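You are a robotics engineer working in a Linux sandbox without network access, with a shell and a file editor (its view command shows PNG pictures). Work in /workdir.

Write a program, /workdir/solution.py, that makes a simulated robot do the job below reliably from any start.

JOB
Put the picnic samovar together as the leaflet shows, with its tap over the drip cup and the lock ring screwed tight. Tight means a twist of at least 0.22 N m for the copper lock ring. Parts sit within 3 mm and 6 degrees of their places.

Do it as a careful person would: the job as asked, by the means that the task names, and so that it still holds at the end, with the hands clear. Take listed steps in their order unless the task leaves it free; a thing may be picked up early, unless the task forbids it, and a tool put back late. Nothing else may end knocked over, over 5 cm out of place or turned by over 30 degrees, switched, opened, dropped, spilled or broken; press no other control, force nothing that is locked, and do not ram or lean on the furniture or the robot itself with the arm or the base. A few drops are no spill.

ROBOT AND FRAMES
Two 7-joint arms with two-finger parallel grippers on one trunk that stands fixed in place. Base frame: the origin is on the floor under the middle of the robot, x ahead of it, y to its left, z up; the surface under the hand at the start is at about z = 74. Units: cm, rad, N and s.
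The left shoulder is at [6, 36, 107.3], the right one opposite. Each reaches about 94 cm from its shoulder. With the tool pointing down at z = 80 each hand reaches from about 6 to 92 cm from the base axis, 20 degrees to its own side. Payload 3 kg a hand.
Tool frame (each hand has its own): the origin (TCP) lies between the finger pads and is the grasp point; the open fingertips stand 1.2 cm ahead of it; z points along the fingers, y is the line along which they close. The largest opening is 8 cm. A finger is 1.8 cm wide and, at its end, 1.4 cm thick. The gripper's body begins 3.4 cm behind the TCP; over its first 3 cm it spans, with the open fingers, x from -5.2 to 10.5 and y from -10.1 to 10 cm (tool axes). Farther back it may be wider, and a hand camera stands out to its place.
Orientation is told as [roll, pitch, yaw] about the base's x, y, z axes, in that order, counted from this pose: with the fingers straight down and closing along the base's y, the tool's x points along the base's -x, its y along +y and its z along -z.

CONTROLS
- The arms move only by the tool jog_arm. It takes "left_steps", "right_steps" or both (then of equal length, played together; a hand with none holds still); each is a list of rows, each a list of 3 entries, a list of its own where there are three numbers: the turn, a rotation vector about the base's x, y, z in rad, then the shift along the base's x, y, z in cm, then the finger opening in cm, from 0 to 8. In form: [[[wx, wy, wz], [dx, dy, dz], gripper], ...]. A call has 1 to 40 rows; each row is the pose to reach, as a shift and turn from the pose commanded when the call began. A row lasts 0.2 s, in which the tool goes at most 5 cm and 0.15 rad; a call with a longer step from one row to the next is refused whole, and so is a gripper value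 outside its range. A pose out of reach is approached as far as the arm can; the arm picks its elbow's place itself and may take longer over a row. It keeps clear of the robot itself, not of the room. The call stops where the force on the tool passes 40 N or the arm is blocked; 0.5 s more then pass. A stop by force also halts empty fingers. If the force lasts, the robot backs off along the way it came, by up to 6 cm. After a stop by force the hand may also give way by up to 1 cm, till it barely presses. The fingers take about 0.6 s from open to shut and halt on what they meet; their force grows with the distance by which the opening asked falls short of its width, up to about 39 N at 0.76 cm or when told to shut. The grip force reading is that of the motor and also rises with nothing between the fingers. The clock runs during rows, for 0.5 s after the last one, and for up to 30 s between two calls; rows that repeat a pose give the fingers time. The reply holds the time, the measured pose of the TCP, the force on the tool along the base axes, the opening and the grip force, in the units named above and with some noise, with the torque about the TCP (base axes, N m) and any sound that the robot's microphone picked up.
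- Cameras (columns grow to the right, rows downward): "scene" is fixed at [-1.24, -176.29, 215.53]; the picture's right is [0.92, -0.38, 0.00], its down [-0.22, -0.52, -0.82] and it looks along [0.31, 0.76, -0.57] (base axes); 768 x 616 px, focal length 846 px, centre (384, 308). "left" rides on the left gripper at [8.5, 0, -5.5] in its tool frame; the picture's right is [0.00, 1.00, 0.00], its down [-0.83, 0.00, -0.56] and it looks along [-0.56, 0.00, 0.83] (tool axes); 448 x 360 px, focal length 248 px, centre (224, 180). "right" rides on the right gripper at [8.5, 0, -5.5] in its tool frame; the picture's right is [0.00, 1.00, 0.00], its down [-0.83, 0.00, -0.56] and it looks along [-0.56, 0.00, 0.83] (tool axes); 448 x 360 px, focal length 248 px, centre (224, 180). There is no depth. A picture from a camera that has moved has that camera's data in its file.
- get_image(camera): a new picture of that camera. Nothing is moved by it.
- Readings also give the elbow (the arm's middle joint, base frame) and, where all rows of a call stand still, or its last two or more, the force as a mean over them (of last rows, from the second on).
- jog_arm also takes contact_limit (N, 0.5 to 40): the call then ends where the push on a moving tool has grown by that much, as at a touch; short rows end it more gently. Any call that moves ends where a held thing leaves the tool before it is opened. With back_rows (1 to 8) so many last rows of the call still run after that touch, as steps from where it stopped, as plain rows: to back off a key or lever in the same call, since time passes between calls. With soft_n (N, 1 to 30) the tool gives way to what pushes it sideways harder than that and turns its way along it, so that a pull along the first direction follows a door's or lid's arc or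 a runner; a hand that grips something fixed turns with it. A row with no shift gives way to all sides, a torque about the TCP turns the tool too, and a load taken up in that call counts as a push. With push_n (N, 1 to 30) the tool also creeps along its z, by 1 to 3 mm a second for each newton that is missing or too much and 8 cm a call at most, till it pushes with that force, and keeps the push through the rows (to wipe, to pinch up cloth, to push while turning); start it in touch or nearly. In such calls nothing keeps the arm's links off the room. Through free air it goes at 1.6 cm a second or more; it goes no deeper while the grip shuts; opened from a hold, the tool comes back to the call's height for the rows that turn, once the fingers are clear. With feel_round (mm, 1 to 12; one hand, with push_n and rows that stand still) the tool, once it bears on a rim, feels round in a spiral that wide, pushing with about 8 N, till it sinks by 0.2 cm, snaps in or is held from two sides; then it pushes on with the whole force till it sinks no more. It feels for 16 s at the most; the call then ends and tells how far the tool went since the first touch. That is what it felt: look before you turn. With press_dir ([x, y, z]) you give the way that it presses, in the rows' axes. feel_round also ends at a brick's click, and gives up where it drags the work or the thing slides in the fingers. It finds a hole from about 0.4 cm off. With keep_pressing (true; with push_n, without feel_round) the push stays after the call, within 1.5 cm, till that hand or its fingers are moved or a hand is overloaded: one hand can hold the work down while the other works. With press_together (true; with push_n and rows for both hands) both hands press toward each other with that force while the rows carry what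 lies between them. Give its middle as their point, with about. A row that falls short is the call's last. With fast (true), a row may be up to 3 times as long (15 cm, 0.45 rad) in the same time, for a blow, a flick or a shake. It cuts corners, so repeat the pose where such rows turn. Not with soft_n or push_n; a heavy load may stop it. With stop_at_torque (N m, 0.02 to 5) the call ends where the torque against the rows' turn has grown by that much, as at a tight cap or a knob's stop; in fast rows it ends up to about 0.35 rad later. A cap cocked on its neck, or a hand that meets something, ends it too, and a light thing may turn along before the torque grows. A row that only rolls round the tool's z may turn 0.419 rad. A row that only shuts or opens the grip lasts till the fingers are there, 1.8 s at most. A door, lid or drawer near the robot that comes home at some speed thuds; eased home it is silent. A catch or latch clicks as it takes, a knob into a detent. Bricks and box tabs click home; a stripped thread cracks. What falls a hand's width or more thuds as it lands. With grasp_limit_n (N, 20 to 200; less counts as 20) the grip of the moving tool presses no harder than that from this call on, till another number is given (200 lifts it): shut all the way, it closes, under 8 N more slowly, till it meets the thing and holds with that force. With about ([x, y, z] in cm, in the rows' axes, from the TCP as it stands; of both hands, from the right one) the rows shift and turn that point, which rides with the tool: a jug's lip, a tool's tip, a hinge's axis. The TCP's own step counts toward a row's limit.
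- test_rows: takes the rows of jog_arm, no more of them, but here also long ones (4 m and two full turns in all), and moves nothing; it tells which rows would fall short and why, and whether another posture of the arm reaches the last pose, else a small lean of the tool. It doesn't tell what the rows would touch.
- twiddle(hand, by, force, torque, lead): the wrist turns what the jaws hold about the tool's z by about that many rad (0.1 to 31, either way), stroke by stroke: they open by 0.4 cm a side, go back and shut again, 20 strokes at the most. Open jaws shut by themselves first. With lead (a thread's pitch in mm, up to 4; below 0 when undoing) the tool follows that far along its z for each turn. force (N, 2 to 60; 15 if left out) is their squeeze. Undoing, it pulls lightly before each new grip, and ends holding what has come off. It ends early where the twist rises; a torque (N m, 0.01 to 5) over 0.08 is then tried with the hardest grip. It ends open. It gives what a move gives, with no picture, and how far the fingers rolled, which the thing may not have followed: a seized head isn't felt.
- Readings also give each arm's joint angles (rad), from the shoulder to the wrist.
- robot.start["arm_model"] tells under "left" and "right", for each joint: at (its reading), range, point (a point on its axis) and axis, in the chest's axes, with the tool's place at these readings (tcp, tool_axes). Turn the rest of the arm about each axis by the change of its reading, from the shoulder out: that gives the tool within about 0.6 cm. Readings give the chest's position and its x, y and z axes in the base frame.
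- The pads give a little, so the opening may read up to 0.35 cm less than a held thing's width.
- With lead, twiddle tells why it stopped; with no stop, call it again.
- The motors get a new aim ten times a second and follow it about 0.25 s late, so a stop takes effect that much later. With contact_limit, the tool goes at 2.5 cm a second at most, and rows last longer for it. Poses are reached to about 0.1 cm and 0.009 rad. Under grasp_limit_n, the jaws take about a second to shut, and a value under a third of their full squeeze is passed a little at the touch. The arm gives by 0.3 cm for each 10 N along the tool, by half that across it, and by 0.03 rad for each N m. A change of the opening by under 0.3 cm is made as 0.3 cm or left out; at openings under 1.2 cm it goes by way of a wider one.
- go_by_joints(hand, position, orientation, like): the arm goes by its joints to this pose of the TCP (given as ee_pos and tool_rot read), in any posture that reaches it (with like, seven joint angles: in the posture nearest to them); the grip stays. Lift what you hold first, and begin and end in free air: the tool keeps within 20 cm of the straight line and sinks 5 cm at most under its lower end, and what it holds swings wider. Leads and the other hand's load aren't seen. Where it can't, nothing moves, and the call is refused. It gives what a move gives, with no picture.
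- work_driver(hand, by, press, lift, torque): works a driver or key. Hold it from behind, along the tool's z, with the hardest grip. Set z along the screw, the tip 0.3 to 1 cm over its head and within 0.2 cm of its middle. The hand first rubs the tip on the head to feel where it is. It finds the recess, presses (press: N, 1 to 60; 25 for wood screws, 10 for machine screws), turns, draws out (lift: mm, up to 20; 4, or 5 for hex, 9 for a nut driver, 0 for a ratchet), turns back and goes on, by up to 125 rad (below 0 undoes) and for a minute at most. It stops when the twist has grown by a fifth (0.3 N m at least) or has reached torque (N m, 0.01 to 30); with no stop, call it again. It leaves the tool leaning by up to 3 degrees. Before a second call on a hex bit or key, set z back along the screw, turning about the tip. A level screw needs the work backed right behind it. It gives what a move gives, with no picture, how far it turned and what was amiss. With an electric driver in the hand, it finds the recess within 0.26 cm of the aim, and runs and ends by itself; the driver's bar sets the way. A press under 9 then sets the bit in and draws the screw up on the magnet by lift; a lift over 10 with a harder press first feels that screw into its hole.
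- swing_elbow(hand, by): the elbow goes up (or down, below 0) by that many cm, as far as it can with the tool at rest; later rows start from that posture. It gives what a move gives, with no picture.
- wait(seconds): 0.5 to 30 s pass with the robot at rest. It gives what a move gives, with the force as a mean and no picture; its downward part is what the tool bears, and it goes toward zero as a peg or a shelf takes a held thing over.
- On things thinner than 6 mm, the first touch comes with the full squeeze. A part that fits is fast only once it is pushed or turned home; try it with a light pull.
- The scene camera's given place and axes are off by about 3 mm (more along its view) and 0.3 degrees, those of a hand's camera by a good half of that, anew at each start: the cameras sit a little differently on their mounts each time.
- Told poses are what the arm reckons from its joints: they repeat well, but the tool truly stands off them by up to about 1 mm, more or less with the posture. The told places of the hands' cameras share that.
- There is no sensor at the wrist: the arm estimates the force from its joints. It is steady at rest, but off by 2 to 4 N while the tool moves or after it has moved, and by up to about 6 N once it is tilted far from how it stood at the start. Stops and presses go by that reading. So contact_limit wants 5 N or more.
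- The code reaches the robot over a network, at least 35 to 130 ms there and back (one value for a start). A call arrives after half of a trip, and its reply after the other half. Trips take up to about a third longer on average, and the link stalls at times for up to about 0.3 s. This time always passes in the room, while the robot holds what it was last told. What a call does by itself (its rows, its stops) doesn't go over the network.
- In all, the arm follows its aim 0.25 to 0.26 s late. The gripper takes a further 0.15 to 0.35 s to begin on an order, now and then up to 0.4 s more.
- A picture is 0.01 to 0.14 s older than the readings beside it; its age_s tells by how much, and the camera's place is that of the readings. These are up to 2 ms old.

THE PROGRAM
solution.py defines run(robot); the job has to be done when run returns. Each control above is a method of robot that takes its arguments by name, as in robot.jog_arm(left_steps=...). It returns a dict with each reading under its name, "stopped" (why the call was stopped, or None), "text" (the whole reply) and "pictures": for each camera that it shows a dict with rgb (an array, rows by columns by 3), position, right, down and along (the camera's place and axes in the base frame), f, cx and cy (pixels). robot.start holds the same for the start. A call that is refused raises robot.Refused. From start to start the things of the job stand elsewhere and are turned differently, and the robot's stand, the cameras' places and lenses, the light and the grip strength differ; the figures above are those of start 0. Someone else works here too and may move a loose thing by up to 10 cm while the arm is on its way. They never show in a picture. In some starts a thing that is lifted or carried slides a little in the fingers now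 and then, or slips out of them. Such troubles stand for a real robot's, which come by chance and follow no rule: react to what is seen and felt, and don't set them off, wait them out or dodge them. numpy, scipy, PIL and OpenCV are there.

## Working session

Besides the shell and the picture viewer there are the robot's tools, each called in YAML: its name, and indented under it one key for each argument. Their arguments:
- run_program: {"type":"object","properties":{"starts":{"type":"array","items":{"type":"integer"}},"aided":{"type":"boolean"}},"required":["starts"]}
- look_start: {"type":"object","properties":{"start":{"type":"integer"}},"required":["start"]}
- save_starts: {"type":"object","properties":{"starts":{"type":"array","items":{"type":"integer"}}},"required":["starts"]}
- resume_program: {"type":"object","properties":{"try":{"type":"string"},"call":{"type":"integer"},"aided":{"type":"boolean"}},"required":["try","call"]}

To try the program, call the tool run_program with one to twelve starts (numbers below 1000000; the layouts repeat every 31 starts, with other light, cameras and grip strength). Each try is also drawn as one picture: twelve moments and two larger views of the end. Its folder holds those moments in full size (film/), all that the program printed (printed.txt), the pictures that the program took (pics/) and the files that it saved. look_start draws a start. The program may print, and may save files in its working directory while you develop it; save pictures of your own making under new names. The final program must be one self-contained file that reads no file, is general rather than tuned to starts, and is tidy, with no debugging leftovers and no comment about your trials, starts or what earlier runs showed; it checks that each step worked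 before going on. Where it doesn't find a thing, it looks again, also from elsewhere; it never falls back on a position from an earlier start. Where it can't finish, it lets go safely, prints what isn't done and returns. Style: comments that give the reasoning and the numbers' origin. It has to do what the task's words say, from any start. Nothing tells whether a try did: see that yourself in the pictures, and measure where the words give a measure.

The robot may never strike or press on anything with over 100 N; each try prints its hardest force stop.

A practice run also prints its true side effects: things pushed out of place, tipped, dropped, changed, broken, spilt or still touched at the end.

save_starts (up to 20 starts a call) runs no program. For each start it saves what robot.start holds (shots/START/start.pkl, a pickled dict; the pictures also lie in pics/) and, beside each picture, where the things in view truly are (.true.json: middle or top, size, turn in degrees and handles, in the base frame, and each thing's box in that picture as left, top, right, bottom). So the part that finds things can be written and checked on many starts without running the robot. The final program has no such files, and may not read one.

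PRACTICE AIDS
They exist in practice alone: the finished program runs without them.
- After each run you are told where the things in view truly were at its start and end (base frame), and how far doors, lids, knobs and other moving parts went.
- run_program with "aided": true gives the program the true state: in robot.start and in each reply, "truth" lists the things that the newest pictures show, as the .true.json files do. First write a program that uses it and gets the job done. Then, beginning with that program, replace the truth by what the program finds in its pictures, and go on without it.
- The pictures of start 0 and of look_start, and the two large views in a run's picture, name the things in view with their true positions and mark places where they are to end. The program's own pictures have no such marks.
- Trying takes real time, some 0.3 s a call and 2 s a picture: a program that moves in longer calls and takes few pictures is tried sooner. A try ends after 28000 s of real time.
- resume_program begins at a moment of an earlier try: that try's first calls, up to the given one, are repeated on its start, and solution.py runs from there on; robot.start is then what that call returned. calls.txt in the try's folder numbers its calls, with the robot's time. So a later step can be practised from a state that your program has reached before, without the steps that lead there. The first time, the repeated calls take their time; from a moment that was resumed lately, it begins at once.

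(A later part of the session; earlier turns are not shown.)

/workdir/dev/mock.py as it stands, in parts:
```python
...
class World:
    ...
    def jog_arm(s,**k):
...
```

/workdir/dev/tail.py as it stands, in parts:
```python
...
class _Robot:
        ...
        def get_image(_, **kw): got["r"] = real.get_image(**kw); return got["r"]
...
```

run_program:
  starts: [200,201,202,203,204,205,206,207,208,209,210,211]

```text
start 200: the program ran to its end; ended at 665 s after 393 calls; force stops 0; side effects: none; picture: runs/091_start200/film.png
truly, at the start (base frame, cm): samovar foot middle [75.1, -9.5, 77.0], turned -102.0 degrees; ash drawer middle [65.1, -40.5, 75.6], turned -97.0 degrees; samovar tank middle [77.6, 22.8, 82.5], turned -90.0 degrees; iron grate middle [73.4, 10.3, 76.0], turned -90.0 degrees; samovar ring lid middle [82.2, -53.2, 75.9], turned -97.0 degrees; tap key middle [64.4, 10.4, 77.2], turned -90.0 degrees; brass drip cup middle [64.0, 17.4, 75.9], turned -90.0 degrees; samovar crown middle [72.0, -54.0, 76.1], turned -97.0 degrees; blue china cover middle [63.7, -52.5, 76.1], turned -97.0 degrees; blue china pot middle [78.2, -40.4, 77.5], turned -97.0 degrees; copper lock ring middle [63.7, 25.9, 75.2], turned -90.0 degrees; samovar tank tray middle [74.5, 18.8, 74.9], turned -90.0 degrees; china teapot tray middle [74.5, -46.2, 74.7], turned -97.0 degrees
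truly, at the end (base frame, cm): samovar foot middle [69.2, -5.0, 77.0], turned -102.0 degrees; ash drawer middle [72.8, -7.9, 75.4], turned -102.0 degrees; samovar tank middle [70.4, -5.3, 87.1], turned -102.0 degrees; samovar ring lid middle [73.3, -5.9, 91.2], turned -64.0 degrees; tap key middle [64.9, -4.2, 84.4], turned -101.0 degrees; brass drip cup middle [62.6, -3.7, 75.7], turned -102.0 degrees; samovar crown middle [73.1, -6.0, 95.2], turned -9.0 degrees; blue china cover middle [72.9, -6.0, 102.6], turned -64.0 degrees; blue china pot middle [72.9, -5.8, 98.8], turned -102.0 degrees; copper lock ring middle [73.2, -5.9, 93.1], turned -110.0 degrees; samovar tank tray middle [74.5, 18.8, 74.9], turned -90.0 degrees

start 201: the program ran to its end; ended at 755 s after 434 calls; force stops 0; side effects: none; picture: runs/091_start201/film.png
truly, at the start (base frame, cm): samovar foot middle [78.7, -10.9, 77.0], turned -75.0 degrees; ash drawer middle [68.8, -33.3, 75.6], turned -92.0 degrees; samovar tank middle [82.2, 25.1, 82.5], turned -87.0 degrees; iron grate middle [78.9, 12.4, 76.0], turned -87.0 degrees; samovar ring lid middle [86.8, -44.6, 75.9], turned -92.0 degrees; tap key middle [69.9, 11.8, 77.2], turned -87.0 degrees; brass drip cup middle [69.0, 18.8, 75.9], turned -87.0 degrees; samovar crown middle [76.7, -46.2, 76.1], turned -92.0 degrees; blue china cover middle [68.3, -45.3, 76.1], turned -92.0 degrees; blue china pot middle [81.8, -32.2, 77.5], turned -92.0 degrees; copper lock ring middle [68.2, 27.3, 75.2], turned -87.0 degrees
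truly, at the end (base frame, cm): samovar foot middle [71.2, -3.2, 77.0], turned -102.0 degrees; ash drawer middle [74.9, -6.2, 75.4], turned -101.0 degrees; samovar tank middle [72.5, -3.6, 87.1], turned -102.0 degrees; samovar ring lid middle [75.4, -4.2, 91.2], turned -48.0 degrees; tap key middle [67.0, -2.5, 84.4], turned -102.0 degrees; brass drip cup middle [64.6, -2.0, 75.7], turned -80.0 degrees; samovar crown middle [75.4, -4.1, 95.2], turned -18.0 degrees; blue china cover middle [75.3, -4.1, 102.6], turned -60.0 degrees; blue china pot middle [75.4, -3.9, 98.8], turned -101.0 degrees; copper lock ring middle [75.4, -4.2, 93.1], turned -108.0 degrees; samovar tank tray middle [79.4, 20.9, 74.9], turned -87.0 degrees; china teapot tray middle [78.6, -38.2, 74.7], turned -92.0 degrees
the tank slipped out of the fingers; trying again

start 202: the program ran to its end; ended at 663 s after 375 calls; force stops 0; side effects: none; picture: runs/091_start202/film.png
truly, at the start (base frame, cm): samovar foot middle [80.3, -3.3, 77.0], turned -103.0 degrees; ash drawer middle [66.8, -22.9, 75.6], turned -93.0 degrees; samovar tank middle [77.9, 38.0, 82.5], turned -85.0 degrees; iron grate middle [75.0, 25.2, 76.0], turned -85.0 degrees; samovar ring lid middle [84.7, -34.5, 75.9], turned -93.0 degrees; tap key middle [66.0, 24.4, 77.2], turned -85.0 degrees; brass drip cup middle [64.9, 31.3, 75.9], turned -85.0 degrees; samovar crown middle [74.6, -36.0, 76.1], turned -93.0 degrees; blue china cover middle [66.1, -35.0, 76.1], turned -93.0 degrees; blue china pot middle [79.9, -22.0, 77.5], turned -93.0 degrees; copper lock ring middle [63.8, 39.7, 75.2], turned -85.0 degrees; samovar tank tray middle [75.2, 33.7, 74.9], turned -85.0 degrees;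 china teapot tray middle [76.5, -28.1, 74.7], turned -93.0 degrees
truly, at the end (base frame, cm): samovar foot middle [69.7, 3.5, 77.0], turned -96.0 degrees; ash drawer middle [73.8, 0.8, 75.4], turned -96.0 degrees; samovar tank middle [71.0, 3.2, 87.1], turned -97.0 degrees; samovar ring lid middle [73.9, 2.8, 91.2], turned -56.0 degrees; tap key middle [65.5, 3.9, 84.4], turned -99.0 degrees; brass drip cup middle [63.1, 4.1, 75.7], turned -91.0 degrees; samovar crown middle [74.0, 2.9, 95.2], turned -111.0 degrees; blue china cover middle [73.9, 2.9, 102.6], turned -70.0 degrees; blue china pot middle [74.0, 3.1, 98.8], turned -97.0 degrees; copper lock ring middle [73.9, 2.9, 93.1], turned -111.0 degrees; china teapot tray middle [76.5, -28.1, 74.7], turned -93.0 degrees

start 203: the program ran to its end; ended at 831 s after 443 calls; force stops 1, the hardest at 244 N; side effects: none; picture: runs/091_start203/film.png
truly, at the start (base frame, cm): samovar foot middle [68.9, -6.4, 77.0], turned -92.0 degrees; ash drawer middle [64.5, -27.6, 75.6], turned -89.0 degrees; samovar tank middle [77.2, 31.0, 82.5], turned -93.0 degrees; iron grate middle [72.4, 18.8, 76.0], turned -93.0 degrees; samovar ring lid middle [83.1, -37.9, 75.9], turned -89.0 degrees; tap key middle [63.4, 19.3, 77.2], turned -93.0 degrees; brass drip cup middle [63.3, 26.3, 75.9], turned -93.0 degrees; samovar crown middle [73.1, -40.1, 76.1], turned -89.0 degrees; blue china cover middle [64.6, -39.7, 76.1], turned -89.0 degrees; blue china pot middle [77.4, -25.8, 77.5], turned -89.0 degrees; copper lock ring middle [63.5, 34.8, 75.2], turned -93.0 degrees; china teapot tray middle [74.5, -32.1, 74.7], turned -89.0 degrees; samovar tank tray middle [73.9, 27.2, 74.9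], turned -93.0 degrees
truly, at the end (base frame, cm): samovar foot middle [76.6, -1.6, 77.0], turned -97.0 degrees; ash drawer middle [80.6, -4.8, 75.4], turned -96.0 degrees; samovar tank middle [110.7, -10.4, 82.3], turned -100.0 degrees; iron grate middle [74.2, -9.1, 75.6], turned 179.0 degrees; samovar ring lid middle [112.4, -8.8, 77.8], turned -125.0 degrees; tap key middle [102.0, -38.5, 74.7], turned 80.0 degrees; brass drip cup middle [69.1, -0.1, 76.2], turned 163.0 degrees; samovar crown middle [73.1, -40.1, 76.1], turned -89.0 degrees; blue china cover middle [64.6, -39.7, 76.1], turned -89.0 degrees; blue china pot middle [77.4, -25.8, 77.5], turned -89.0 degrees; china teapot tray middle [74.5, -32.1, 74.7], turned -89.0 degrees; samovar tank tray middle [73.9, 27.2, 74.9], turned -93.0 degrees
the fingers missed the lock ring; trying again
the tank is not to be seen in its seat; trying again
the tank is not to be seen in its seat; trying again
the tank is not to be seen in its seat; trying again
the tank is not to be seen in its seat; trying again
the tank is not to be seen in its seat; trying again
Not done: tightening the lock ring, placing the crown, placing the pot, placing the cover (the tank is not to be seen in its seat)

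start 204: the program ran to its end; ended at 642 s after 385 calls; force stops 0; side effects: none; picture: runs/091_start204/film.png
truly, at the start (base frame, cm): samovar foot middle [75.3, -6.8, 77.0], turned -74.0 degrees; ash drawer middle [67.9, -30.5, 75.6], turned -90.0 degrees; samovar tank middle [82.4, 30.3, 82.5], turned -86.0 degrees; iron grate middle [79.2, 17.5, 76.0], turned -86.0 degrees; samovar ring lid middle [86.4, -41.0, 75.9], turned -90.0 degrees; tap key middle [70.2, 16.9, 77.2], turned -86.0 degrees; brass drip cup middle [69.3, 23.8, 75.9], turned -86.0 degrees; samovar crown middle [76.4, -43.0, 76.1], turned -90.0 degrees; blue china cover middle [67.9, -42.5, 76.1], turned -90.0 degrees; blue china pot middle [80.9, -28.8, 77.5], turned -90.0 degrees; copper lock ring middle [68.4, 32.3, 75.2], turned -86.0 degrees; samovar tank tray middle [79.6, 26.1, 74.9], turned -86.0 degrees; china teapot tray middle [77.9, -35.0, 74.7], turned -90.0 degrees
truly, at the end (base frame, cm): samovar foot middle [70.8, -2.0, 77.0], turned -95.0 degrees; ash drawer middle [74.7, -4.7, 75.4], turned -95.0 degrees; samovar tank middle [72.0, -2.2, 87.1], turned -95.0 degrees; samovar ring lid middle [75.0, -2.4, 91.2], turned -49.0 degrees; tap key middle [66.5, -1.7, 84.4], turned -95.0 degrees; brass drip cup middle [64.2, -1.5, 75.7], turned -91.0 degrees; samovar crown middle [74.9, -2.5, 95.2], turned -5.0 degrees; blue china cover middle [74.9, -2.5, 102.6], turned -65.0 degrees; blue china pot middle [74.9, -2.2, 98.8], turned -95.0 degrees; copper lock ring middle [74.9, -2.4, 93.1], turned -127.0 degrees

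start 205: the program ran to its end; ended at 691 s after 392 calls; force stops 0; side effects: none; picture: runs/091_start205/film.png
truly, at the start (base frame, cm): samovar foot middle [76.6, -5.1, 77.0], turned -95.0 degrees; ash drawer middle [65.9, -29.1, 75.6], turned -88.0 degrees; samovar tank middle [77.3, 29.0, 82.5], turned -84.0 degrees; iron grate middle [74.5, 16.1, 76.0], turned -84.0 degrees; samovar ring lid middle [84.7, -39.1, 75.9], turned -88.0 degrees; tap key middle [65.6, 15.2, 77.2], turned -84.0 degrees; brass drip cup middle [64.3, 22.1, 75.9], turned -84.0 degrees; samovar crown middle [74.8, -41.4, 76.1], turned -88.0 degrees; blue china cover middle [66.2, -41.1, 76.1], turned -88.0 degrees; blue china pot middle [78.8, -27.1, 77.5], turned -88.0 degrees; copper lock ring middle [63.1, 30.5, 75.2], turned -84.0 degrees; samovar tank tray middle [74.6, 24.7, 74.9], turned -84.0 degrees; china teapot tray middle [76.0, -33.4, 74.7], turned -88.0 degrees
truly, at the end (base frame, cm): samovar foot middle [72.2, 0.0, 77.0], turned -102.0 degrees; ash drawer middle [75.8, -3.0, 75.4], turned -103.0 degrees; samovar tank middle [73.5, -0.5, 87.1], turned -101.0 degrees; samovar ring lid middle [76.3, -1.0, 91.2], turned -40.0 degrees; tap key middle [68.0, 0.6, 84.4], turned -102.0 degrees; brass drip cup middle [65.6, 1.3, 75.7], turned -80.0 degrees; samovar crown middle [76.4, -1.0, 95.2], turned 5.0 degrees; blue china cover middle [76.4, -0.9, 102.6], turned -55.0 degrees; blue china pot middle [76.5, -0.8, 98.8], turned -101.0 degrees; copper lock ring middle [76.4, -1.0, 93.1], turned -116.0 degrees; samovar tank tray middle [74.6, 24.7, 74.9], turned -84.0 degrees; china teapot tray middle [76.0, -33.4, 74.7], turned -88.0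 degrees
the lid is not where it was; trying again

start 206: the program ran to its end; ended at 835 s after 485 calls; force stops 0; side effects: none; picture: runs/091_start206/film.png
truly, at the start (base frame, cm): samovar foot middle [77.9, 0.9, 77.0], turned -121.0 degrees; ash drawer middle [63.5, -26.5, 75.6], turned -91.0 degrees; samovar tank middle [76.8, 35.6, 82.5], turned -83.0 degrees; iron grate middle [74.2, 22.7, 76.0], turned -83.0 degrees; samovar ring lid middle [81.9, -37.3, 75.9], turned -91.0 degrees; tap key middle [65.3, 21.7, 77.2], turned -83.0 degrees; brass drip cup middle [63.9, 28.6, 75.9], turned -83.0 degrees; samovar crown middle [71.9, -39.2, 76.1], turned -91.0 degrees; blue china cover middle [63.4, -38.6, 76.1], turned -91.0 degrees; blue china pot middle [76.5, -25.0, 77.5], turned -91.0 degrees; copper lock ring middle [62.6, 37.0, 75.2], turned -83.0 degrees; samovar tank tray middle [74.2, 31.3, 74.9], turned -83.0 degrees; china teapot tray middle [73.5, -31.2, 74.7], turned -91.0 degrees
truly, at the end (base frame, cm): samovar foot middle [71.1, 1.1, 77.0], turned -104.0 degrees; ash drawer middle [74.6, -2.0, 75.4], turned -104.0 degrees; samovar tank middle [72.3, 0.9, 87.1], turned -105.0 degrees; samovar ring lid middle [75.2, 0.1, 91.2], turned -49.0 degrees; tap key middle [67.0, 2.3, 84.4], turned -105.0 degrees; brass drip cup middle [64.4, 2.7, 75.7], turned -75.0 degrees; samovar crown middle [75.1, 0.2, 95.2], turned -2.0 degrees; blue china cover middle [75.0, 0.2, 102.6], turned -60.0 degrees; blue china pot middle [75.0, 0.4, 98.8], turned -102.0 degrees; copper lock ring middle [75.1, 0.1, 93.1], turned -120.0 degrees; china teapot tray middle [73.5, -31.2, 74.7], turned -91.0 degrees; samovar tank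 tray middle [74.2, 31.3, 74.9], turned -83.0 degrees
the pot slipped out of the fingers; trying again

start 207: the program ran to its end; ended at 702 s after 388 calls; force stops 0; side effects: none; picture: runs/091_start207/film.png
truly, at the start (base frame, cm): samovar foot middle [81.0, -1.5, 77.0], turned -96.0 degrees; ash drawer middle [63.2, -28.0, 75.6], turned -86.0 degrees; samovar tank middle [76.5, 35.5, 82.5], turned -91.0 degrees; iron grate middle [72.3, 23.1, 76.0], turned -91.0 degrees; samovar ring lid middle [82.3, -37.4, 75.9], turned -86.0 degrees; tap key middle [63.3, 23.1, 77.2], turned -91.0 degrees; brass drip cup middle [62.8, 30.2, 75.9], turned -91.0 degrees; samovar crown middle [72.5, -40.1, 76.1], turned -86.0 degrees; blue china cover middle [63.9, -40.1, 76.1], turned -86.0 degrees; blue china pot middle [76.1, -25.6, 77.5], turned -86.0 degrees; copper lock ring middle [62.6, 38.7, 75.2], turned -91.0 degrees; china teapot tray middle [73.5, -32.0, 74.7], turned -86.0 degrees; samovar tank tray middle [73.3, 31.5, 74.9], turned -91.0 degrees
truly, at the end (base frame, cm): samovar foot middle [70.3, 1.2, 77.0], turned -104.0 degrees; ash drawer middle [74.0, -1.9, 75.4], turned -104.0 degrees; samovar tank middle [71.7, 0.7, 87.1], turned -103.0 degrees; samovar ring lid middle [74.5, 0.1, 91.2], turned -55.0 degrees; tap key middle [66.3, 2.0, 84.4], turned -104.0 degrees; brass drip cup middle [63.9, 2.8, 75.7], turned -164.0 degrees; samovar crown middle [74.5, 0.1, 95.2], turned 5.0 degrees; blue china cover middle [74.4, 0.0, 102.6], turned -51.0 degrees; blue china pot middle [74.4, 0.3, 98.8], turned -103.0 degrees; copper lock ring middle [74.5, 0.1, 93.1], turned -126.0 degrees; china teapot tray middle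 [73.5, -32.0, 74.7], turned -86.0 degrees; samovar tank tray middle [73.3, 31.5, 74.9], turned -91.0 degrees

start 208: the program ran to its end; ended at 973 s after 548 calls; force stops 0; side effects: none; picture: runs/091_start208/film.png
truly, at the start (base frame, cm): samovar foot middle [78.9, -2.9, 77.0], turned -106.0 degrees; ash drawer middle [63.9, -28.5, 75.6], turned -92.0 degrees; samovar tank middle [76.5, 33.2, 82.5], turned -83.0 degrees; iron grate middle [73.8, 20.3, 76.0], turned -83.0 degrees; samovar ring lid middle [82.1, -39.6, 75.9], turned -92.0 degrees; tap key middle [64.9, 19.3, 77.2], turned -83.0 degrees; brass drip cup middle [63.6, 26.2, 75.9], turned -83.0 degrees; samovar crown middle [72.0, -41.3, 76.1], turned -92.0 degrees; blue china cover middle [63.6, -40.5, 76.1], turned -92.0 degrees; blue china pot middle [77.0, -27.2, 77.5], turned -92.0 degrees; copper lock ring middle [62.3, 34.6, 75.2], turned -83.0 degrees; samovar tank tray middle [73.9, 28.9, 74.9], turned -83.0 degrees; china teapot tray middle [73.8, -33.3, 74.7], turned -92.0 degrees
truly, at the end (base frame, cm): samovar foot middle [71.5, -0.1, 77.0], turned -106.0 degrees; ash drawer middle [74.8, -3.4, 75.4], turned -106.0 degrees; samovar tank middle [72.7, -0.6, 87.1], turned -106.0 degrees; samovar ring lid middle [75.5, -1.3, 91.2], turned -47.0 degrees; tap key middle [67.2, 1.0, 84.4], turned -105.0 degrees; brass drip cup middle [65.0, 1.8, 75.7], turned -84.0 degrees; samovar crown middle [75.5, -1.4, 95.2], turned -3.0 degrees; blue china cover middle [75.4, -1.5, 102.6], turned -63.0 degrees; blue china pot middle [75.5, -1.3, 98.8], turned -105.0 degrees; copper lock ring middle [75.4, -1.4, 93.1], turned -114.0 degrees; china teapot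 tray middle [73.8, -33.3, 74.7], turned -92.0 degrees; samovar tank tray middle [73.9, 28.9, 74.9], turned -83.0 degrees
the pot slipped out of the fingers; trying again
the pot slipped out of the fingers; trying again
the pot is not where it was; trying again

start 209: the program ran to its end; ended at 732 s after 426 calls; force stops 1, the hardest at 40 N; side effects: none; picture: runs/091_start209/film.png
truly, at the start (base frame, cm): samovar foot middle [78.8, -7.0, 77.0], turned -69.0 degrees; ash drawer middle [63.7, -39.7, 75.6], turned -84.0 degrees; samovar tank middle [78.0, 25.2, 82.5], turned -93.0 degrees; iron grate middle [73.3, 12.9, 76.0], turned -93.0 degrees; samovar ring lid middle [83.3, -48.1, 75.9], turned -84.0 degrees; tap key middle [64.3, 13.3, 77.2], turned -93.0 degrees; brass drip cup middle [64.1, 20.3, 75.9], turned -93.0 degrees; samovar crown middle [73.5, -51.2, 76.1], turned -84.0 degrees; blue china cover middle [65.0, -51.7, 76.1], turned -84.0 degrees; blue china pot middle [76.4, -36.6, 77.5], turned -84.0 degrees; copper lock ring middle [64.2, 28.8, 75.2], turned -93.0 degrees; samovar tank tray middle [74.7, 21.3, 74.9], turned -93.0 degrees; china teapot tray middle [74.1, -43.1, 74.7], turned -84.0 degrees
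truly, at the end (base frame, cm): samovar foot middle [71.1, -1.8, 77.0], turned -76.0 degrees; ash drawer middle [75.7, -2.8, 75.4], turned -76.0 degrees; samovar tank middle [72.5, -1.6, 87.1], turned -76.0 degrees; samovar ring lid middle [75.4, -0.8, 91.2], turned -39.0 degrees; tap key middle [67.1, -2.9, 84.4], turned -75.0 degrees; brass drip cup middle [64.7, -3.4, 75.7], turned -93.0 degrees; samovar crown middle [75.3, -0.8, 95.2], turned 0.0 degrees; blue china cover middle [75.3, -0.9, 102.6], turned -40.0 degrees; blue china pot middle [75.3, -0.7, 98.8], turned -76.0 degrees; copper lock ring middle [75.3, -0.8, 93.1], turned -131.0 degrees
the left arm was held up: stopped in row 1 (left hand): the force on the tool passed its limit at 40 N (the readings are from after the stop); the commanded pose is now the measured one; trying again

start 210: the program ran to its end; ended at 952 s after 492 calls; force stops 3, the hardest at 40 N; side effects: none; picture: runs/091_start210/film.png
truly, at the start (base frame, cm): samovar foot middle [74.5, -3.1, 77.0], turned -85.0 degrees; ash drawer middle [64.3, -25.6, 75.6], turned -80.0 degrees; samovar tank middle [76.7, 35.6, 82.5], turned -90.0 degrees; iron grate middle [72.5, 23.1, 76.0], turned -90.0 degrees; samovar ring lid middle [84.4, -32.7, 75.9], turned -80.0 degrees; tap key middle [63.5, 23.2, 77.2], turned -90.0 degrees; brass drip cup middle [63.0, 30.2, 75.9], turned -90.0 degrees; samovar crown middle [74.9, -36.4, 76.1], turned -80.0 degrees; blue china cover middle [66.5, -37.5, 76.1], turned -80.0 degrees; blue china pot middle [76.8, -21.6, 77.5], turned -80.0 degrees; copper lock ring middle [62.8, 38.7, 75.2], turned -90.0 degrees; china teapot tray middle [74.9, -28.3,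 74.7], turned -80.0 degrees; samovar tank tray middle [73.6, 31.6, 74.9], turned -90.0 degrees
truly, at the end (base frame, cm): samovar foot middle [67.5, 3.1, 77.0], turned -94.0 degrees; ash drawer middle [71.6, 0.6, 75.4], turned -95.0 degrees; samovar tank middle [68.8, 2.8, 87.1], turned -95.0 degrees; samovar ring lid middle [71.7, 2.7, 91.2], turned -53.0 degrees; tap key middle [63.3, 3.2, 84.4], turned -96.0 degrees; brass drip cup middle [60.8, 3.5, 75.7], turned -169.0 degrees; samovar crown middle [71.7, 2.6, 95.2], turned -9.0 degrees; blue china cover middle [71.7, 2.6, 102.6], turned -54.0 degrees; blue china pot middle [71.7, 2.8, 98.8], turned -94.0 degrees; copper lock ring middle [71.7, 2.6, 93.1], turned -119.0 degrees; china teapot tray middle [74.9, -28.3, 74.7], turned -80.0 degrees
the foot is not where it was; trying again
neither hand can take the foot where it lies; trying again

start 211: the program ran to its end; ended at 742 s after 436 calls; force stops 0; side effects: none; picture: runs/091_start211/film.png
truly, at the start (base frame, cm): samovar foot middle [80.8, 1.8, 77.0], turned -79.0 degrees; ash drawer middle [66.0, -27.1, 75.6], turned -99.0 degrees; samovar tank middle [77.5, 30.4, 82.5], turned -87.0 degrees; iron grate middle [74.1, 17.7, 76.0], turned -87.0 degrees; samovar ring lid middle [82.6, -40.5, 75.9], turned -99.0 degrees; tap key middle [65.1, 17.2, 77.2], turned -87.0 degrees; brass drip cup middle [64.2, 24.1, 75.9], turned -87.0 degrees; samovar crown middle [72.4, -40.9, 76.1], turned -99.0 degrees; blue china cover middle [64.1, -39.0, 76.1], turned -99.0 degrees; blue china pot middle [79.1, -27.6, 77.5], turned -99.0 degrees; copper lock ring middle [63.4, 32.6, 75.2], turned -87.0 degrees; china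 teapot tray middle [75.2, -33.2, 74.7], turned -99.0 degrees; samovar tank tray middle [74.6, 26.2, 74.9], turned -87.0 degrees
truly, at the end (base frame, cm): samovar foot middle [71.8, 0.6, 77.0], turned -99.0 degrees; ash drawer middle [75.6, -2.2, 75.4], turned -100.0 degrees; samovar tank middle [73.1, 0.2, 87.1], turned -99.0 degrees; samovar ring lid middle [76.0, -0.2, 91.2], turned -26.0 degrees; tap key middle [67.6, 1.1, 84.4], turned -100.0 degrees; brass drip cup middle [65.3, 1.7, 75.7], turned -82.0 degrees; samovar crown middle [76.1, -0.2, 95.2], turned -123.0 degrees; blue china cover middle [76.0, -0.2, 102.6], turned -80.0 degrees; blue china pot middle [76.0, 0.0, 98.8], turned -99.0 degrees; copper lock ring middle [76.0, -0.3, 93.1], turned -119.0 degrees; samovar tank tray middle [74.6, 26.2, 74.9], turned -87.0 degrees; china teapot tray middle [75.2, -33.2, 74.7], turned -99.0 degrees
the grate is not where it was; trying again
the crown is not where it was; trying again
```

```bash
cd /workdir; md5sum solution.py dev/solution_v4.py; ls runs/091_start203/film; ls runs/091_start203/pics | grep png | tr '\n' ' '; echo; sed -n 200,300p runs/091_start203/calls.txt | awk '{printf "%s %s %s | ", $1,$2,$4}'
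```

```text
c18f3f471fbc23c6e8b9a1558fde3e20  solution.py
c18f3f471fbc23c6e8b9a1558fde3e20  dev/solution_v4.py
00_0s.png
01_53s.png
02_88s.png
03_116s.png
04_145s.png
05_209s.png
06_260s.png
07_363s.png
08_448s.png
09_554s.png
10_767s.png
11_831s.png
000_left.png 000_right.png 000_scene.png 003_right.png 007_left.png 013_left.png 020_right.png 022_right.png 025_right.png 029_left.png 046_right.png 053_left.png 055_left.png 058_left.png 061_right.png 070_left.png 072_left.png 078_left.png 086_right.png 088_right.png 090_right.png 094_left.png 102_right.png 104_right.png 110_right.png 117_left.png 119_left.png 122_left.png 125_right.png 134_left.png 136_left.png 142_left.png 145_left.png 147_left.png 150_left.png 153_right.png 161_left.png 163_left.png 171_left.png 174_left.png 176_left.png 178_left.png 182_right.png 190_left.png 192_left.png 201_left.png 205_left.png 211_right.png 214_right.png 216_right.png 219_left.png 228_right.png 230_right.png 235_right.png 242_left.png 244_left.png 246_left.png 253_left.png 255_left.png 260_left.png 263_left.png 266_left.png 276_right.png 311_right.png 314_left.png 321_left.png 327_right.png 330_right.png 333_right.png 337_right.png 342_right.png 346_left.png 351_left.png 357_right.png 360_right.png 363_right.png 367_right.png 372_right.png 375_left.png 381_left.png 386_right.png 389_right.png 392_right.png 397_right.png 402_right.png 405_left.png 410_left.png 416_right.png 419_right.png 422_right.png 429_right.png 434_right.png 438_left.png 443_left.png 448_right.png 451_right.png 454_right.png 459_right.png 464_right.png 467_left.png 472_left.png 478_right.png 481_right.png 484_right.png 488_right.png 
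200 334.4 jog_arm | 201 336.0 jog_arm | 202 337.6 jog_arm | 203 337.7 get_image | 204 339.5 jog_arm | 205 342.8 jog_arm | 206 343.8 jog_arm | 207 346.2 jog_arm | 208 349.6 jog_arm | 209 349.6 get_image | 210 352.4 jog_arm | 211 352.5 get_image | 212 354.1 jog_arm | 213 354.2 get_image | 214 356.5 jog_arm | 215 357.7 jog_arm | 216 358.8 jog_arm | 217 362.7 jog_arm | 218 363.7 jog_arm | 219 363.8 get_image | 220 365.5 jog_arm | 221 365.5 get_image | 222 366.9 jog_arm | 223 369.7 jog_arm | 224 371.3 jog_arm | 225 372.9 jog_arm | 226 373.1 get_image | 227 374.9 jog_arm | 228 375.9 jog_arm | 229 376.0 get_image | 230 378.6 jog_arm | 231 380.7 jog_arm | 232 380.8 get_image | 233 381.9 jog_arm | 234 384.1 jog_arm | 235 385.9 jog_arm | 236 387.8 jog_arm | 237 390.1 jog_arm | 238 391.9 jog_arm | 239 398.2 jog_arm | 240 399.2 jog_arm | 241 399.3 get_image | 242 400.7 jog_arm | 243 402.3 jog_arm | 244 404.8 jog_arm | 245 409.2 jog_arm | 246 411.9 jog_arm | 247 418.9 jog_arm | 248 420.9 jog_arm | 249 424.5 jog_arm | 250 426.1 jog_arm | 251 433.1 jog_arm | 252 435.6 jog_arm | 253 439.2 jog_arm | 254 440.8 jog_arm | 255 447.8 jog_arm | 256 450.0 jog_arm | 257 455.2 jog_arm | 258 456.8 jog_arm | 259 463.7 jog_arm | 260 466.3 jog_arm | 261 467.9 jog_arm | 262 469.7 jog_arm | 263 471.5 jog_arm | 264 472.9 jog_arm | 265 474.1 jog_arm | 266 477.6 jog_arm | 267 479.5 jog_arm | 268 480.5 jog_arm | 269 481.9 jog_arm | 270 488.1 jog_arm | 271 489.1 jog_arm | 272 489.2 get_image | 273 491.6 jog_arm | 274 493.4 jog_arm | 275 493.5 get_image | 276 495.1 jog_arm | 277 496.1 jog_arm | 278 498.4 go_by_joints | 279 500.6 jog_arm | 280 501.6 jog_arm | 281 501.7 get_image | 282 520.3 jog_arm | 283 522.1 jog_arm | 284 525.5 jog_arm | 285 527.3 jog_arm | 286 527.3 get_image | 287 530.8 jog_arm | 288 531.8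 jog_arm | 289 531.9 get_image | 290 534.5 jog_arm | 291 535.5 jog_arm | 292 535.6 get_image | 293 540.5 jog_arm | 294 543.3 jog_arm | 295 544.3 jog_arm | 296 544.4 get_image | 297 546.0 jog_arm | 298 547.2 jog_arm | 299 550.5 jog_arm | 300 552.2 jog_arm | 
```

View /workdir/runs/091_start203/film.png

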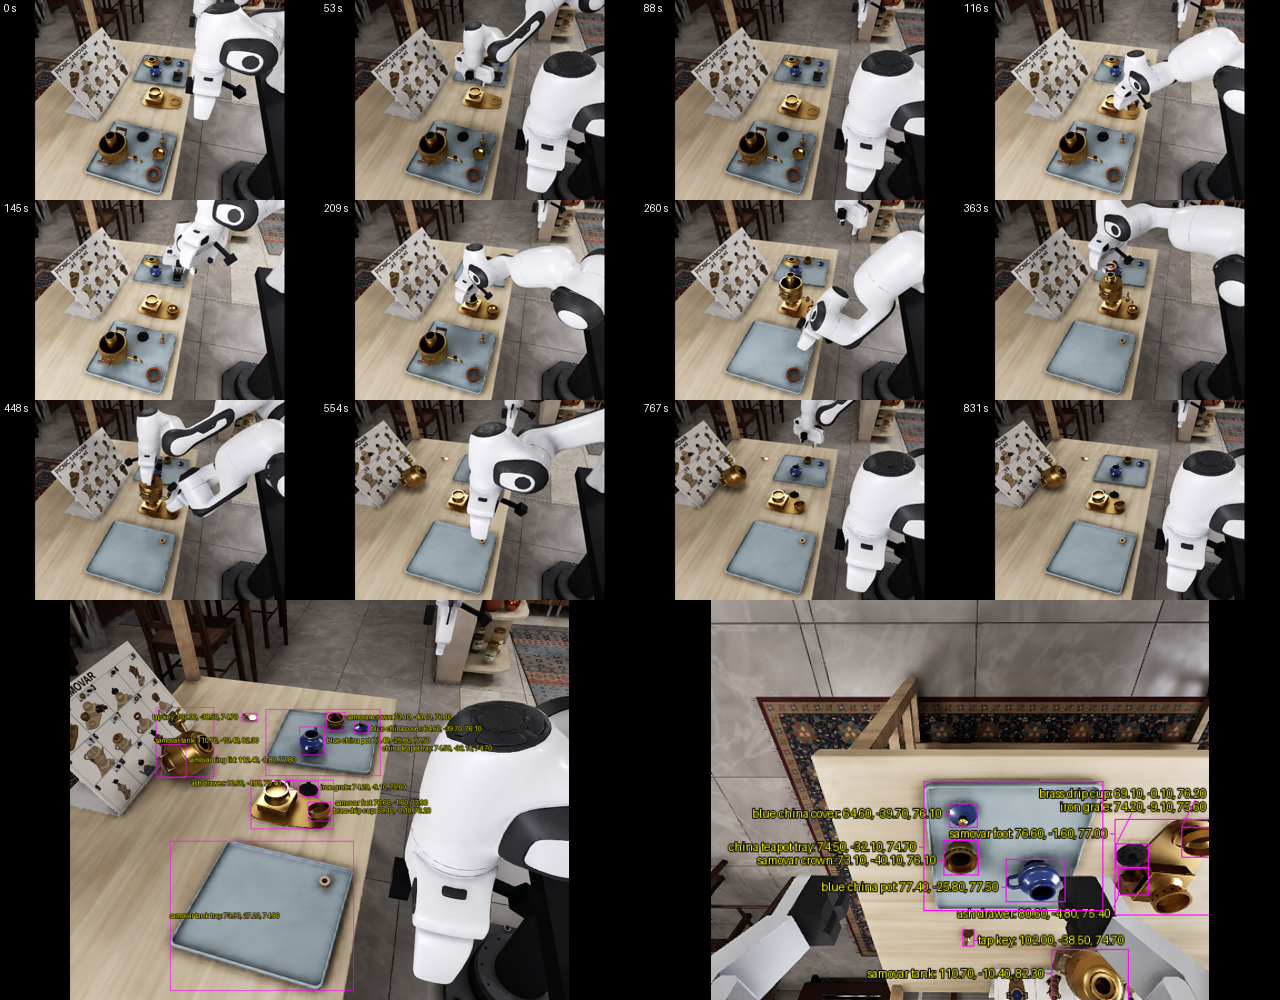

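```bash
cd /workdir && cat > solution.py <<'E'
def show(tag, r):
    print(tag, r['text'].replace('\n', ' | ')[:900])
    print('   ', [(o['name'].split()[-1], o['centre'], o['yaw'], o['tilt']) for o in r.get('truth') or []])
def run(robot):
    show('start', robot.start)
    show('pic', robot.get_image(camera='scene'))
    robot.get_image(camera='right'); robot.get_image(camera='left')
    show('shut', robot.jog_arm(right_steps=[[[0,0,0],[0,0,0],0]]*3, grasp_limit_n=20))
    show('pic', robot.get_image(camera='scene'))
E
```

```text
(no output)
```

resume_program:
  try: "091_start203"
  call: 259
  aided: true

```text
start 203: the program ran to its end; ended at 467 s after 5 calls; force stops 0; side effects: picnic samovar ring is still touched; picture: runs/092_start203/film.png
truly, at the start (base frame, cm): samovar foot middle [68.9, -6.4, 77.0], turned -92.0 degrees; ash drawer middle [64.5, -27.6, 75.6], turned -89.0 degrees; samovar tank middle [77.2, 31.0, 82.5], turned -93.0 degrees; iron grate middle [72.4, 18.8, 76.0], turned -93.0 degrees; samovar ring lid middle [83.1, -37.9, 75.9], turned -89.0 degrees; tap key middle [63.4, 19.3, 77.2], turned -93.0 degrees; brass drip cup middle [63.3, 26.3, 75.9], turned -93.0 degrees; samovar crown middle [73.1, -40.1, 76.1], turned -89.0 degrees; blue china cover middle [64.6, -39.7, 76.1], turned -89.0 degrees; blue china pot middle [77.4, -25.8, 77.5], turned -89.0 degrees; copper lock ring middle [63.5, 34.8, 75.2], turned -93.0 degrees; china teapot tray middle [74.5, -32.1, 74.7], turned -89.0 degrees; samovar tank tray middle [73.9, 27.2, 74.9], turned -93.0 degrees
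truly, at the end (base frame, cm): samovar foot middle [69.0, 0.0, 77.0], turned -99.0 degrees; ash drawer middle [72.8, -2.7, 75.4], turned -99.0 degrees; samovar tank middle [70.5, -0.4, 87.1], turned -97.0 degrees; samovar ring lid middle [73.4, -0.7, 91.2], turned -52.0 degrees; tap key middle [64.9, 0.3, 84.4], turned -98.0 degrees; brass drip cup middle [62.4, 1.0, 75.7], turned -176.0 degrees; samovar crown middle [73.1, -40.1, 76.1], turned -89.0 degrees; blue china cover middle [64.6, -39.7, 76.1], turned -89.0 degrees; blue china pot middle [77.4, -25.8, 77.5], turned -89.0 degrees; copper lock ring middle [73.4, -0.7, 93.2], turned 31.0 degrees; samovar tank tray middle [73.9, 27.2, 74.9], turned -93.0 degrees; samovar leaflet middle [104.3, -7.2, 87.3], turned -94.0 degrees; china teapot tray middle [74.5, -32.1, 74.7], turned -89.0 degrees
, 77.0], -99.0, 0), ('drawer', [72.8, -2.7, 75.4], -99.0, 0), ('tank', [70.5, -0.4, 87.1], -97.0, 0), ('grate', [73.3, -0.7, 80.0], -131.0, 0), ('lid', [73.4, -0.7, 91.2], -52.0, 0), ('key', [64.9, 0.3, 84.4], -98.0, 0), ('cup', [62.4, 1.0, 75.7], -176.0, 0), ('crown', [73.1, -40.1, 76.1], -89.0, 0), ('cover', [64.6, -39.7, 76.1], -89.0, 0), ('pot', [77.4, -25.8, 77.5], -89.0, 0), ('ring', [73.4, -0.7, 93.2], 31.0, 0), ('tray', [73.9, 27.2, 74.9], -93.0, 0), ('leaflet', [104.3, -7.2, 87.3], -94.0, 0), ('tray', [74.5, -32.1, 74.7], -89.0, 0)]
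shut time: 466.7 | left_ee_pos: [64.48, 0.12, 83.07] | left_tool_rot: [0.002, -0.749, -0.094] | left_contact_force: [1.1, 0.4, 0.2] | left_mean force: [1.18, 0.45, 0.2] | left_torque: [-0.14, 0.03, -0.15] | left_width: 2.46 | left_gripper_force: 0.1 | left_joint angles: [0.318, 0.675, 0.229, 1.847, -1.834, 0.391, 2.058] | left_elbow: [30.2, 26.11, 126.91] | right_ee_pos: [73.35, -0.65, 93.93] | right_tool_rot: [0.0, 0.002, -3.028] | right_contact_force: [1.2, -0.4, 0.2] | right_mean force: [1.21, -0.37, 0.17] | right_torque: [0.11, 0.13, 0.02] | right_width: 5.54 | right_gripper_force: 16.2 | right_joint angles: [0.705, 0.853, -0.347, 1.161, 0.283, 1.169, -2.896] | right_elbow: [29.8, -19.4, 122.19] | right joints allow a turn about the tool's z of: [5.236, -0.873] | chest position: [-0.0, -0.01, 107.31] | chest axes: [[1.0, 0.0, 0.0], [0.0, 1.0, 0.0], [0.0, 0.0, 1.0]]
    [('foot', [69.0, 0.0, 77.0], -99.0, 0), ('drawer', [72.8, -2.7, 75.4], -99.0, 0), ('tank', [70.5, -0.4, 87.1], -97.0, 0), ('lid', [73.4, -0.7, 91.2], -52.0, 0), ('key', [64.9, 0.3, 84.4], -98.0, 0), ('cup', [62.4, 1.0, 75.7], -176.0, 0), ('crown', [73.1, -40.1, 76.1], -89.0, 0), ('cover', [64.6, -39.7, 76.1], -89.0, 0), ('pot', [77.4, -25.8, 77.5], -89.0, 0), ('ring', [73.4, -0.7, 93.2], 31.0, 0), ('tray', [73.9, 27.2, 74.9], -93.0, 0), ('leaflet', [104.3, -7.2, 87.3], -94.0, 0), ('tray', [74.5, -32.1, 74.7], -89.0, 0)]
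pic taken
    [('foot', [69.0, 0.0, 77.0], -99.0, 0), ('drawer', [72.8, -2.7, 75.4], -99.0, 0), ('tank', [70.5, -0.4, 87.1], -97.0, 0), ('lid', [73.4, -0.7, 91.2], -52.0, 0), ('key', [64.9, 0.3, 84.4], -98.0, 0), ('cup', [62.4, 1.0, 75.7], -176.0, 0), ('crown', [73.1, -40.1, 76.1], -89.0, 0), ('cover', [64.6, -39.7, 76.1], -89.0, 0), ('pot', [77.4, -25.8, 77.5], -89.0, 0), ('ring', [73.4, -0.7, 93.2], 31.0, 0), ('tray', [73.9, 27.2, 74.9], -93.0, 0), ('leaflet', [104.3, -7.2, 87.3], -94.0, 0), ('tray', [74.5, -32.1, 74.7], -89.0, 0)]
```

```bash
cd /workdir && cp dev/solution_v4.py solution.py; for s in 209 210; do echo == $s; awk '{printf "%s %s %s|", $1,$2,substr($4,1,3)}' runs/091_start$s/calls.txt | cut -c1-4700; echo; done
```

```text
== 209
1 1.0 jog|2 2.0 jog|3 2.1 get|4 3.8 jog|5 4.8 jog|6 4.9 get|7 7.0 jog|8 8.0 jog|9 10.2 jog|10 11.2 jog|11 11.2 get|12 44.0 jog|13 46.0 jog|14 46.0 get|15 49.2 jog|16 49.2 get|17 51.4 jog|18 51.4 get|19 53.0 jog|20 54.6 jog|21 55.6 jog|22 55.6 get|23 57.9 jog|24 58.9 jog|25 60.5 jog|26 61.6 jog|27 64.5 jog|28 65.6 jog|29 68.2 jog|30 70.6 jog|31 72.2 jog|32 73.6 jog|33 76.6 jog|34 77.6 jog|35 77.7 get|36 80.8 jog|37 82.6 jog|38 82.7 get|39 85.5 jog|40 85.6 get|41 87.4 jog|42 87.5 get|43 89.9 jog|44 90.9 jog|45 91.0 get|46 93.3 jog|47 94.3 jog|48 96.4 jog|49 97.7 jog|50 98.9 jog|51 101.5 jog|52 102.5 jog|53 102.5 get|54 104.1 jog|55 104.2 get|56 105.8 jog|57 107.6 jog|58 109.2 jog|59 110.8 jog|60 110.9 get|61 112.4 jog|62 115.6 jog|63 116.6 jog|64 120.2 jog|65 122.6 jog|66 122.7 get|67 125.4 jog|68 125.4 get|69 127.3 jog|70 127.4 get|71 130.9 jog|72 131.9 jog|73 131.9 get|74 135.2 jog|75 136.2 jog|76 137.8 jog|77 138.9 jog|78 140.1 jog|79 144.0 jog|80 145.2 jog|81 145.3 get|82 146.9 jog|83 147.0 get|84 148.5 jog|85 155.6 jog|86 157.1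 jog|87 158.7 jog|88 158.8 get|89 162.2 jog|90 165.9 jog|91 166.9 jog|92 169.8 jog|93 171.6 jog|94 171.6 get|95 174.3 jog|96 174.4 get|97 176.1 jog|98 176.1 get|99 178.1 jog|100 179.1 jog|101 179.2 get|102 181.3 jog|103 182.3 jog|104 183.9 jog|105 185.1 jog|106 186.2 jog|107 189.8 jog|108 190.8 jog|109 190.9 get|110 192.4 jog|111 192.5 get|112 193.9 jog|113 196.7 jog|114 198.1 jog|115 199.7 jog|116 199.8 get|117 201.6 jog|118 203.7 jog|119 204.7 jog|120 204.8 get|121 207.8 jog|122 207.9 get|123 210.2 jog|124 210.3 get|125 212.8 jog|126 213.8 jog|127 213.9 get|128 217.2 jog|129 218.9 jog|130 220.7 jog|131 221.9 jog|132 224.8 jog|133 225.8 jog|134 225.8 get|135 227.5 jog|136 227.6 get|137 229.1 jog|138 231.4 jog|139 233.0 jog|140 234.8 jog|141 236.6 jog|142 237.6 jog|143 237.6 get|144 242.2 jog|145 243.2 jog|146 247.6 jog|147 249.3 jog|148 249.4 get|149 252.0 jog|150 252.1 get|151 254.3 jog|152 254.4 get|153 256.4 jog|154 257.4 jog|155 257.4 get|156 259.3 jog|157 260.3 jog|158 261.9 jog|159 263.1 jog|160 264.1 jog|161 266.4 jog|162 267.6 jog|163 267.7 get|164 269.3 jog|165 269.4 get|166 270.6 jog|167 274.0 jog|168 275.5 jog|169 277.3 jog|170 278.1 jog|171 281.1 jog|172 282.1 jog|173 282.2 get|174 283.0 jog|175 287.0 jog|176 288.0 jog|177 288.1 get|178 293.9 jog|179 294.9 jog|180 295.0 get|181 297.7 jog|182 297.7 get|183 299.4 jog|184 299.5 get|185 302.9 jog|186 303.9 jog|187 304.0 get|188 308.2 jog|189 309.9 jog|190 311.7 jog|191 312.9 jog|192 314.4 jog|193 319.8 jog|194 320.7 jog|195 320.8 get|196 322.5 jog|197 322.6 get|198 324.0 jog|199 329.7 jog|200 331.3 jog|201 332.9 jog|202 333.0 get|203 335.0 jog|204 338.1 jog|205 339.1 jog|206 341.0 jog|207 343.5 jog|208 343.6 get|209 346.4 jog|210 346.5 get|211 348.1 jog|212 348.2 get|213 350.0 jog|214 351.3 jog|215 355.5 jog|216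 356.5 jog|217 356.6 get|218 358.3 jog|219 358.4 get|220 359.7 jog|221 362.9 jog|222 364.2 jog|223 365.8 jog|224 365.9 get|225 369.5 jog|226 370.5 jog|227 373.4 jog|228 374.4 jog|229 374.5 get|230 377.2 jog|231 379.1 jog|232 379.2 get|233 380.5 jog|234 382.5 jog|235 384.3 jog|236 386.4 jog|237 389.0 jog|238 390.6 jog|239 394.2 jog|240 395.2 jog|241 395.2 get|242 396.7 jog|243 398.5 jog|244 401.2 jog|245 404.8 jog|246 406.4 jog|247 413.4 jog|248 415.3 jog|249 419.0 jog|250 419.7 jog|251 421.4 jog|252 423.2 jog|253 425.0 jog|254 426.4 jog|255 427.4 jog|256 430.6 jog|257 431.6 jog|258 433.0 jog|259 433.9 jog|260 440.2 jog|261 441.2 jog|262 442.8 jog|263 443.8 jog|264 443.9 get|265 445.6 jog|266 446.6 jog|267 446.8 get|268 448.4 jog|269 449.4 jog|270 451.7 jog|271 452.6 jog|272 452.7 get|273 460.5 jog|274 462.3 jog|275 462.4 get|276 465.0 jog|277 466.0 jog|278 466.1 get|279 468.7 jog|280 469.7 jog|281 469.8 get|282 476.7 jog|283 477.7 jog|284 480.9 jog|285 481.9 jog|286 482.0 get|287 484.7 jog|288 486.6 jog|289 486.8 get|290 487.9 jog|291 490.1 jog|292 491.9 jog|293 494.2 jog|294 496.0 jog|295 497.5 jog|296 501.1 jog|297 502.1 jog|298 502.1 get|299 503.6 jog|300 505.4 jog|301 507.9 jog|302 512.2 jog|303 514.6 jog|304 521.6 jog|305 524.0 jog|306 528.5 jog|307 530.0 jog|308 537.0 jog|309 539.2 jog|310 541.0 jog|311 542.2 jog|312 552.4 jog|313 555.4 jog|314 556.8 jog|315 558.3 jog|316 560.1 jog|317 562.1 jog|318 563.5 jog|319 564.5 jog|320 567.6 jog|321 568.6 jog|322 568.7 get|323 573.4 jog|324 574.4 jog|325 577.4 jog|326 578.4 jog|327 578.5 get|328 581.9 jog|329 582.9 jog|330 582.9 get|331 587.0 jog|332 588.0 jog|333 588.0 get|334 590.1 jog|335 592.5 jog|336 593.5 jog|337 596.1 jog|338 596.2 get|339 598.4 jog|340 598.5 get|341 600.5 jog|342 602.2 jog|343 603.8 jog|344 605.6 jog|345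 606.4 jog|346 609.2 jog|347 610.2 jog|348 610.

== 210
1 1.4 jog|2 2.4 jog|3 2.5 get|4 4.2 jog|5 5.2 jog|6 5.3 get|7 7.9 jog|8 9.7 jog|9 11.9 jog|10 12.9 jog|11 12.9 get|12 45.9 jog|13 46.9 jog|14 50.4 jog|15 51.6 jog|16 51.6 get|17 53.0 jog|18 55.2 jog|19 58.3 jog|20 59.2 jog|21 59.3 get|22 61.3 jog|23 62.3 jog|24 62.4 get|25 65.0 jog|26 66.7 jog|27 69.0 jog|28 69.9 jog|29 70.0 get|30 102.8 jog|31 103.8 jog|32 107.6 jog|33 109.7 jog|34 109.8 get|35 111.6 jog|36 113.0 jog|37 116.6 jog|38 118.6 jog|39 120.9 jog|40 122.6 jog|41 122.7 get|42 125.4 jog|43 127.1 jog|44 127.2 get|45 129.2 jog|46 130.2 jog|47 132.4 jog|48 133.4 jog|49 133.4 get|50 164.4 jog|51 165.4 jog|52 168.2 jog|53 169.2 jog|54 170.8 jog|55 171.8 jog|56 171.9 get|57 173.8 jog|58 174.8 jog|59 174.9 get|60 176.5 jog|61 177.5 jog|62 179.7 jog|63 180.7 jog|64 180.7 get|65 213.5 jog|66 214.5 jog|67 218.3 jog|68 221.1 jog|69 221.1 get|70 223.0 jog|71 224.5 jog|72 231.6 jog|73 233.6 jog|74 235.6 jog|75 236.6 jog|76 236.6 get|77 238.3 jog|78 239.2 jog|79 239.3 get|80 241.7 jog|81 243.4 jog|82 245.7 jog|83 246.6 jog|84 246.7 get|85 279.5 jog|86 280.5 jog|87 283.8 jog|88 285.2 jog|89 285.3 get|90 288.0 jog|91 288.1 get|92 290.0 jog|93 290.0 get|94 291.1 jog|95 292.8 jog|96 293.8 jog|97 293.9 get|98 295.7 jog|99 296.7 jog|100 298.7 jog|101 299.9 jog|102 303.1 jog|103 304.2 jog|104 307.0 jog|105 308.6 jog|106 310.2 jog|107 311.6 jog|108 314.4 jog|109 315.3 jog|110 315.4 get|111 320.1 jog|112 321.8 jog|113 323.9 jog|114 326.3 jog|115 326.4 get|116 329.2 jog|117 329.2 get|118 331.1 jog|119 331.2 get|120 333.8 jog|121 334.8 jog|122 334.9 get|123 337.5 jog|124 338.5 jog|125 340.4 jog|126 341.6 jog|127 342.6 jog|128 346.6 jog|129 347.7 jog|130 347.8 get|131 349.4 jog|132 349.4 get|133 350.7 jog|134 352.4 jog|135 353.9 jog|136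 355.5 jog|137 355.6 get|138 357.3 jog|139 360.1 jog|140 361.1 jog|141 364.7 jog|142 367.1 jog|143 367.1 get|144 369.8 jog|145 369.9 get|146 371.7 jog|147 371.8 get|148 374.3 jog|149 375.2 jog|150 375.3 get|151 378.5 jog|152 380.2 jog|153 381.8 jog|154 383.1 jog|155 385.6 jog|156 386.8 jog|157 386.9 get|158 388.5 jog|159 388.6 get|160 390.1 jog|161 397.0 jog|162 398.6 jog|163 400.1 jog|164 400.2 get|165 403.3 jog|166 406.5 jog|167 407.5 jog|168 409.6 go_|169 412.8 jog|170 415.5 jog|171 415.6 get|172 418.2 jog|173 418.3 get|174 420.0 jog|175 420.1 get|176 422.3 jog|177 423.2 jog|178 423.3 get|179 425.5 jog|180 426.5 jog|181 428.0 jog|182 429.2 jog|183 430.4 jog|184 432.8 jog|185 433.8 jog|186 433.9 get|187 435.4 jog|188 435.5 get|189 436.9 jog|190 439.6 jog|191 441.0 jog|192 442.6 jog|193 442.6 get|194 445.6 jog|195 446.6 jog|196 446.7 get|197 449.7 jog|198 449.7 get|199 452.2 jog|200 452.3 get|201 455.2 jog|202 456.1 jog|203 456.2 get|204 459.0 jog|205 459.9 jog|206 461.7 jog|207 463.0 jog|208 466.5 jog|209 467.5 jog|210 467.6 get|211 469.3 jog|212 469.4 get|213 470.9 jog|214 473.2 jog|215 474.8 jog|216 476.5 jog|217 477.9 jog|218 478.9 jog|219 479.0 get|220 481.8 jog|221 483.6 jog|222 483.7 get|223 486.3 jog|224 486.4 get|225 488.6 jog|226 488.7 get|227 490.8 jog|228 491.8 jog|229 491.9 get|230 493.9 jog|231 494.9 jog|232 496.4 jog|233 497.6 jog|234 498.6 jog|235 501.3 jog|236 502.3 jog|237 502.3 get|238 503.9 jog|239 504.0 get|240 505.4 jog|241 508.7 jog|242 510.3 jog|243 512.0 jog|244 512.9 jog|245 515.2 jog|246 516.2 jog|247 516.3 get|248 517.1 jog|249 521.1 jog|250 522.1 jog|251 522.1 get|252 525.7 jog|253 528.5 jog|254 529.5 jog|255 533.1 jog|256 535.6 jog|257 535.7 get|258 538.4 jog|259 538.5 get|260 540.1 jog|261 540.2 get|262 543.0 jog|263 544.0 jog|264 544.0 get|265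 546.7 jog|266 547.7 jog|267 549.5 jog|268 550.6 jog|269 552.2 jog|270 556.6 jog|271 557.5 jog|272 557.6 get|273 559.3 jog|274 559.4 get|275 560.7 jog|276 566.6 jog|277 568.1 jog|278 569.7 jog|279 569.8 get|280 571.6 jog|281 575.0 jog|282 575.9 jog|283 577.6 jog|284 580.1 jog|285 580.2 get|286 582.9 jog|287 583.1 get|288 584.7 jog|289 584.9 get|290 586.6 jog|291 587.8 jog|292 588.9 jog|293 592.9 jog|294 593.8 jog|295 593.9 get|296 595.5 jog|297 595.6 get|298 596.9 jog|299 599.8 jog|300 601.4 jog|301 603.0 jog|302 603.1 get|303 604.8 jog|304 605.8 jog|305 606.0 get|306 608.5 jog|307 610.7 jog|308 610.7 get|309 611.8 jog|310 614.0 jog|311 616.0 jog|312 617.5 jog|313 620.5 jog|314 622.8 jog|315 629.1 jog|316 630.1 jog|317 630.1 get|318 631.6 jog|319 633.1 jog|320 635.3 jog|321 639.0 jog|322 641.0 jog|323 648.0 jog|324 650.2 jog|325 654.5 jog|326 656.9 jog|327 663.8 jog|328 666.2 jog|329 669.8 jog|330 671.4 jog|331 678.3 jog|332 680.7 jog|333 684.9 jog|334 686.5 jog|335 693.5 jog|336 695.8 jog|337 698.4 jog|338 699.6 jog|339 707.1 jog|340 710.1 jog|341 711.5 jog|342 713.3 jog|343 714.3 jog|344 717.3 jog|345 718.9 jog|346 720.6 jog|3
```

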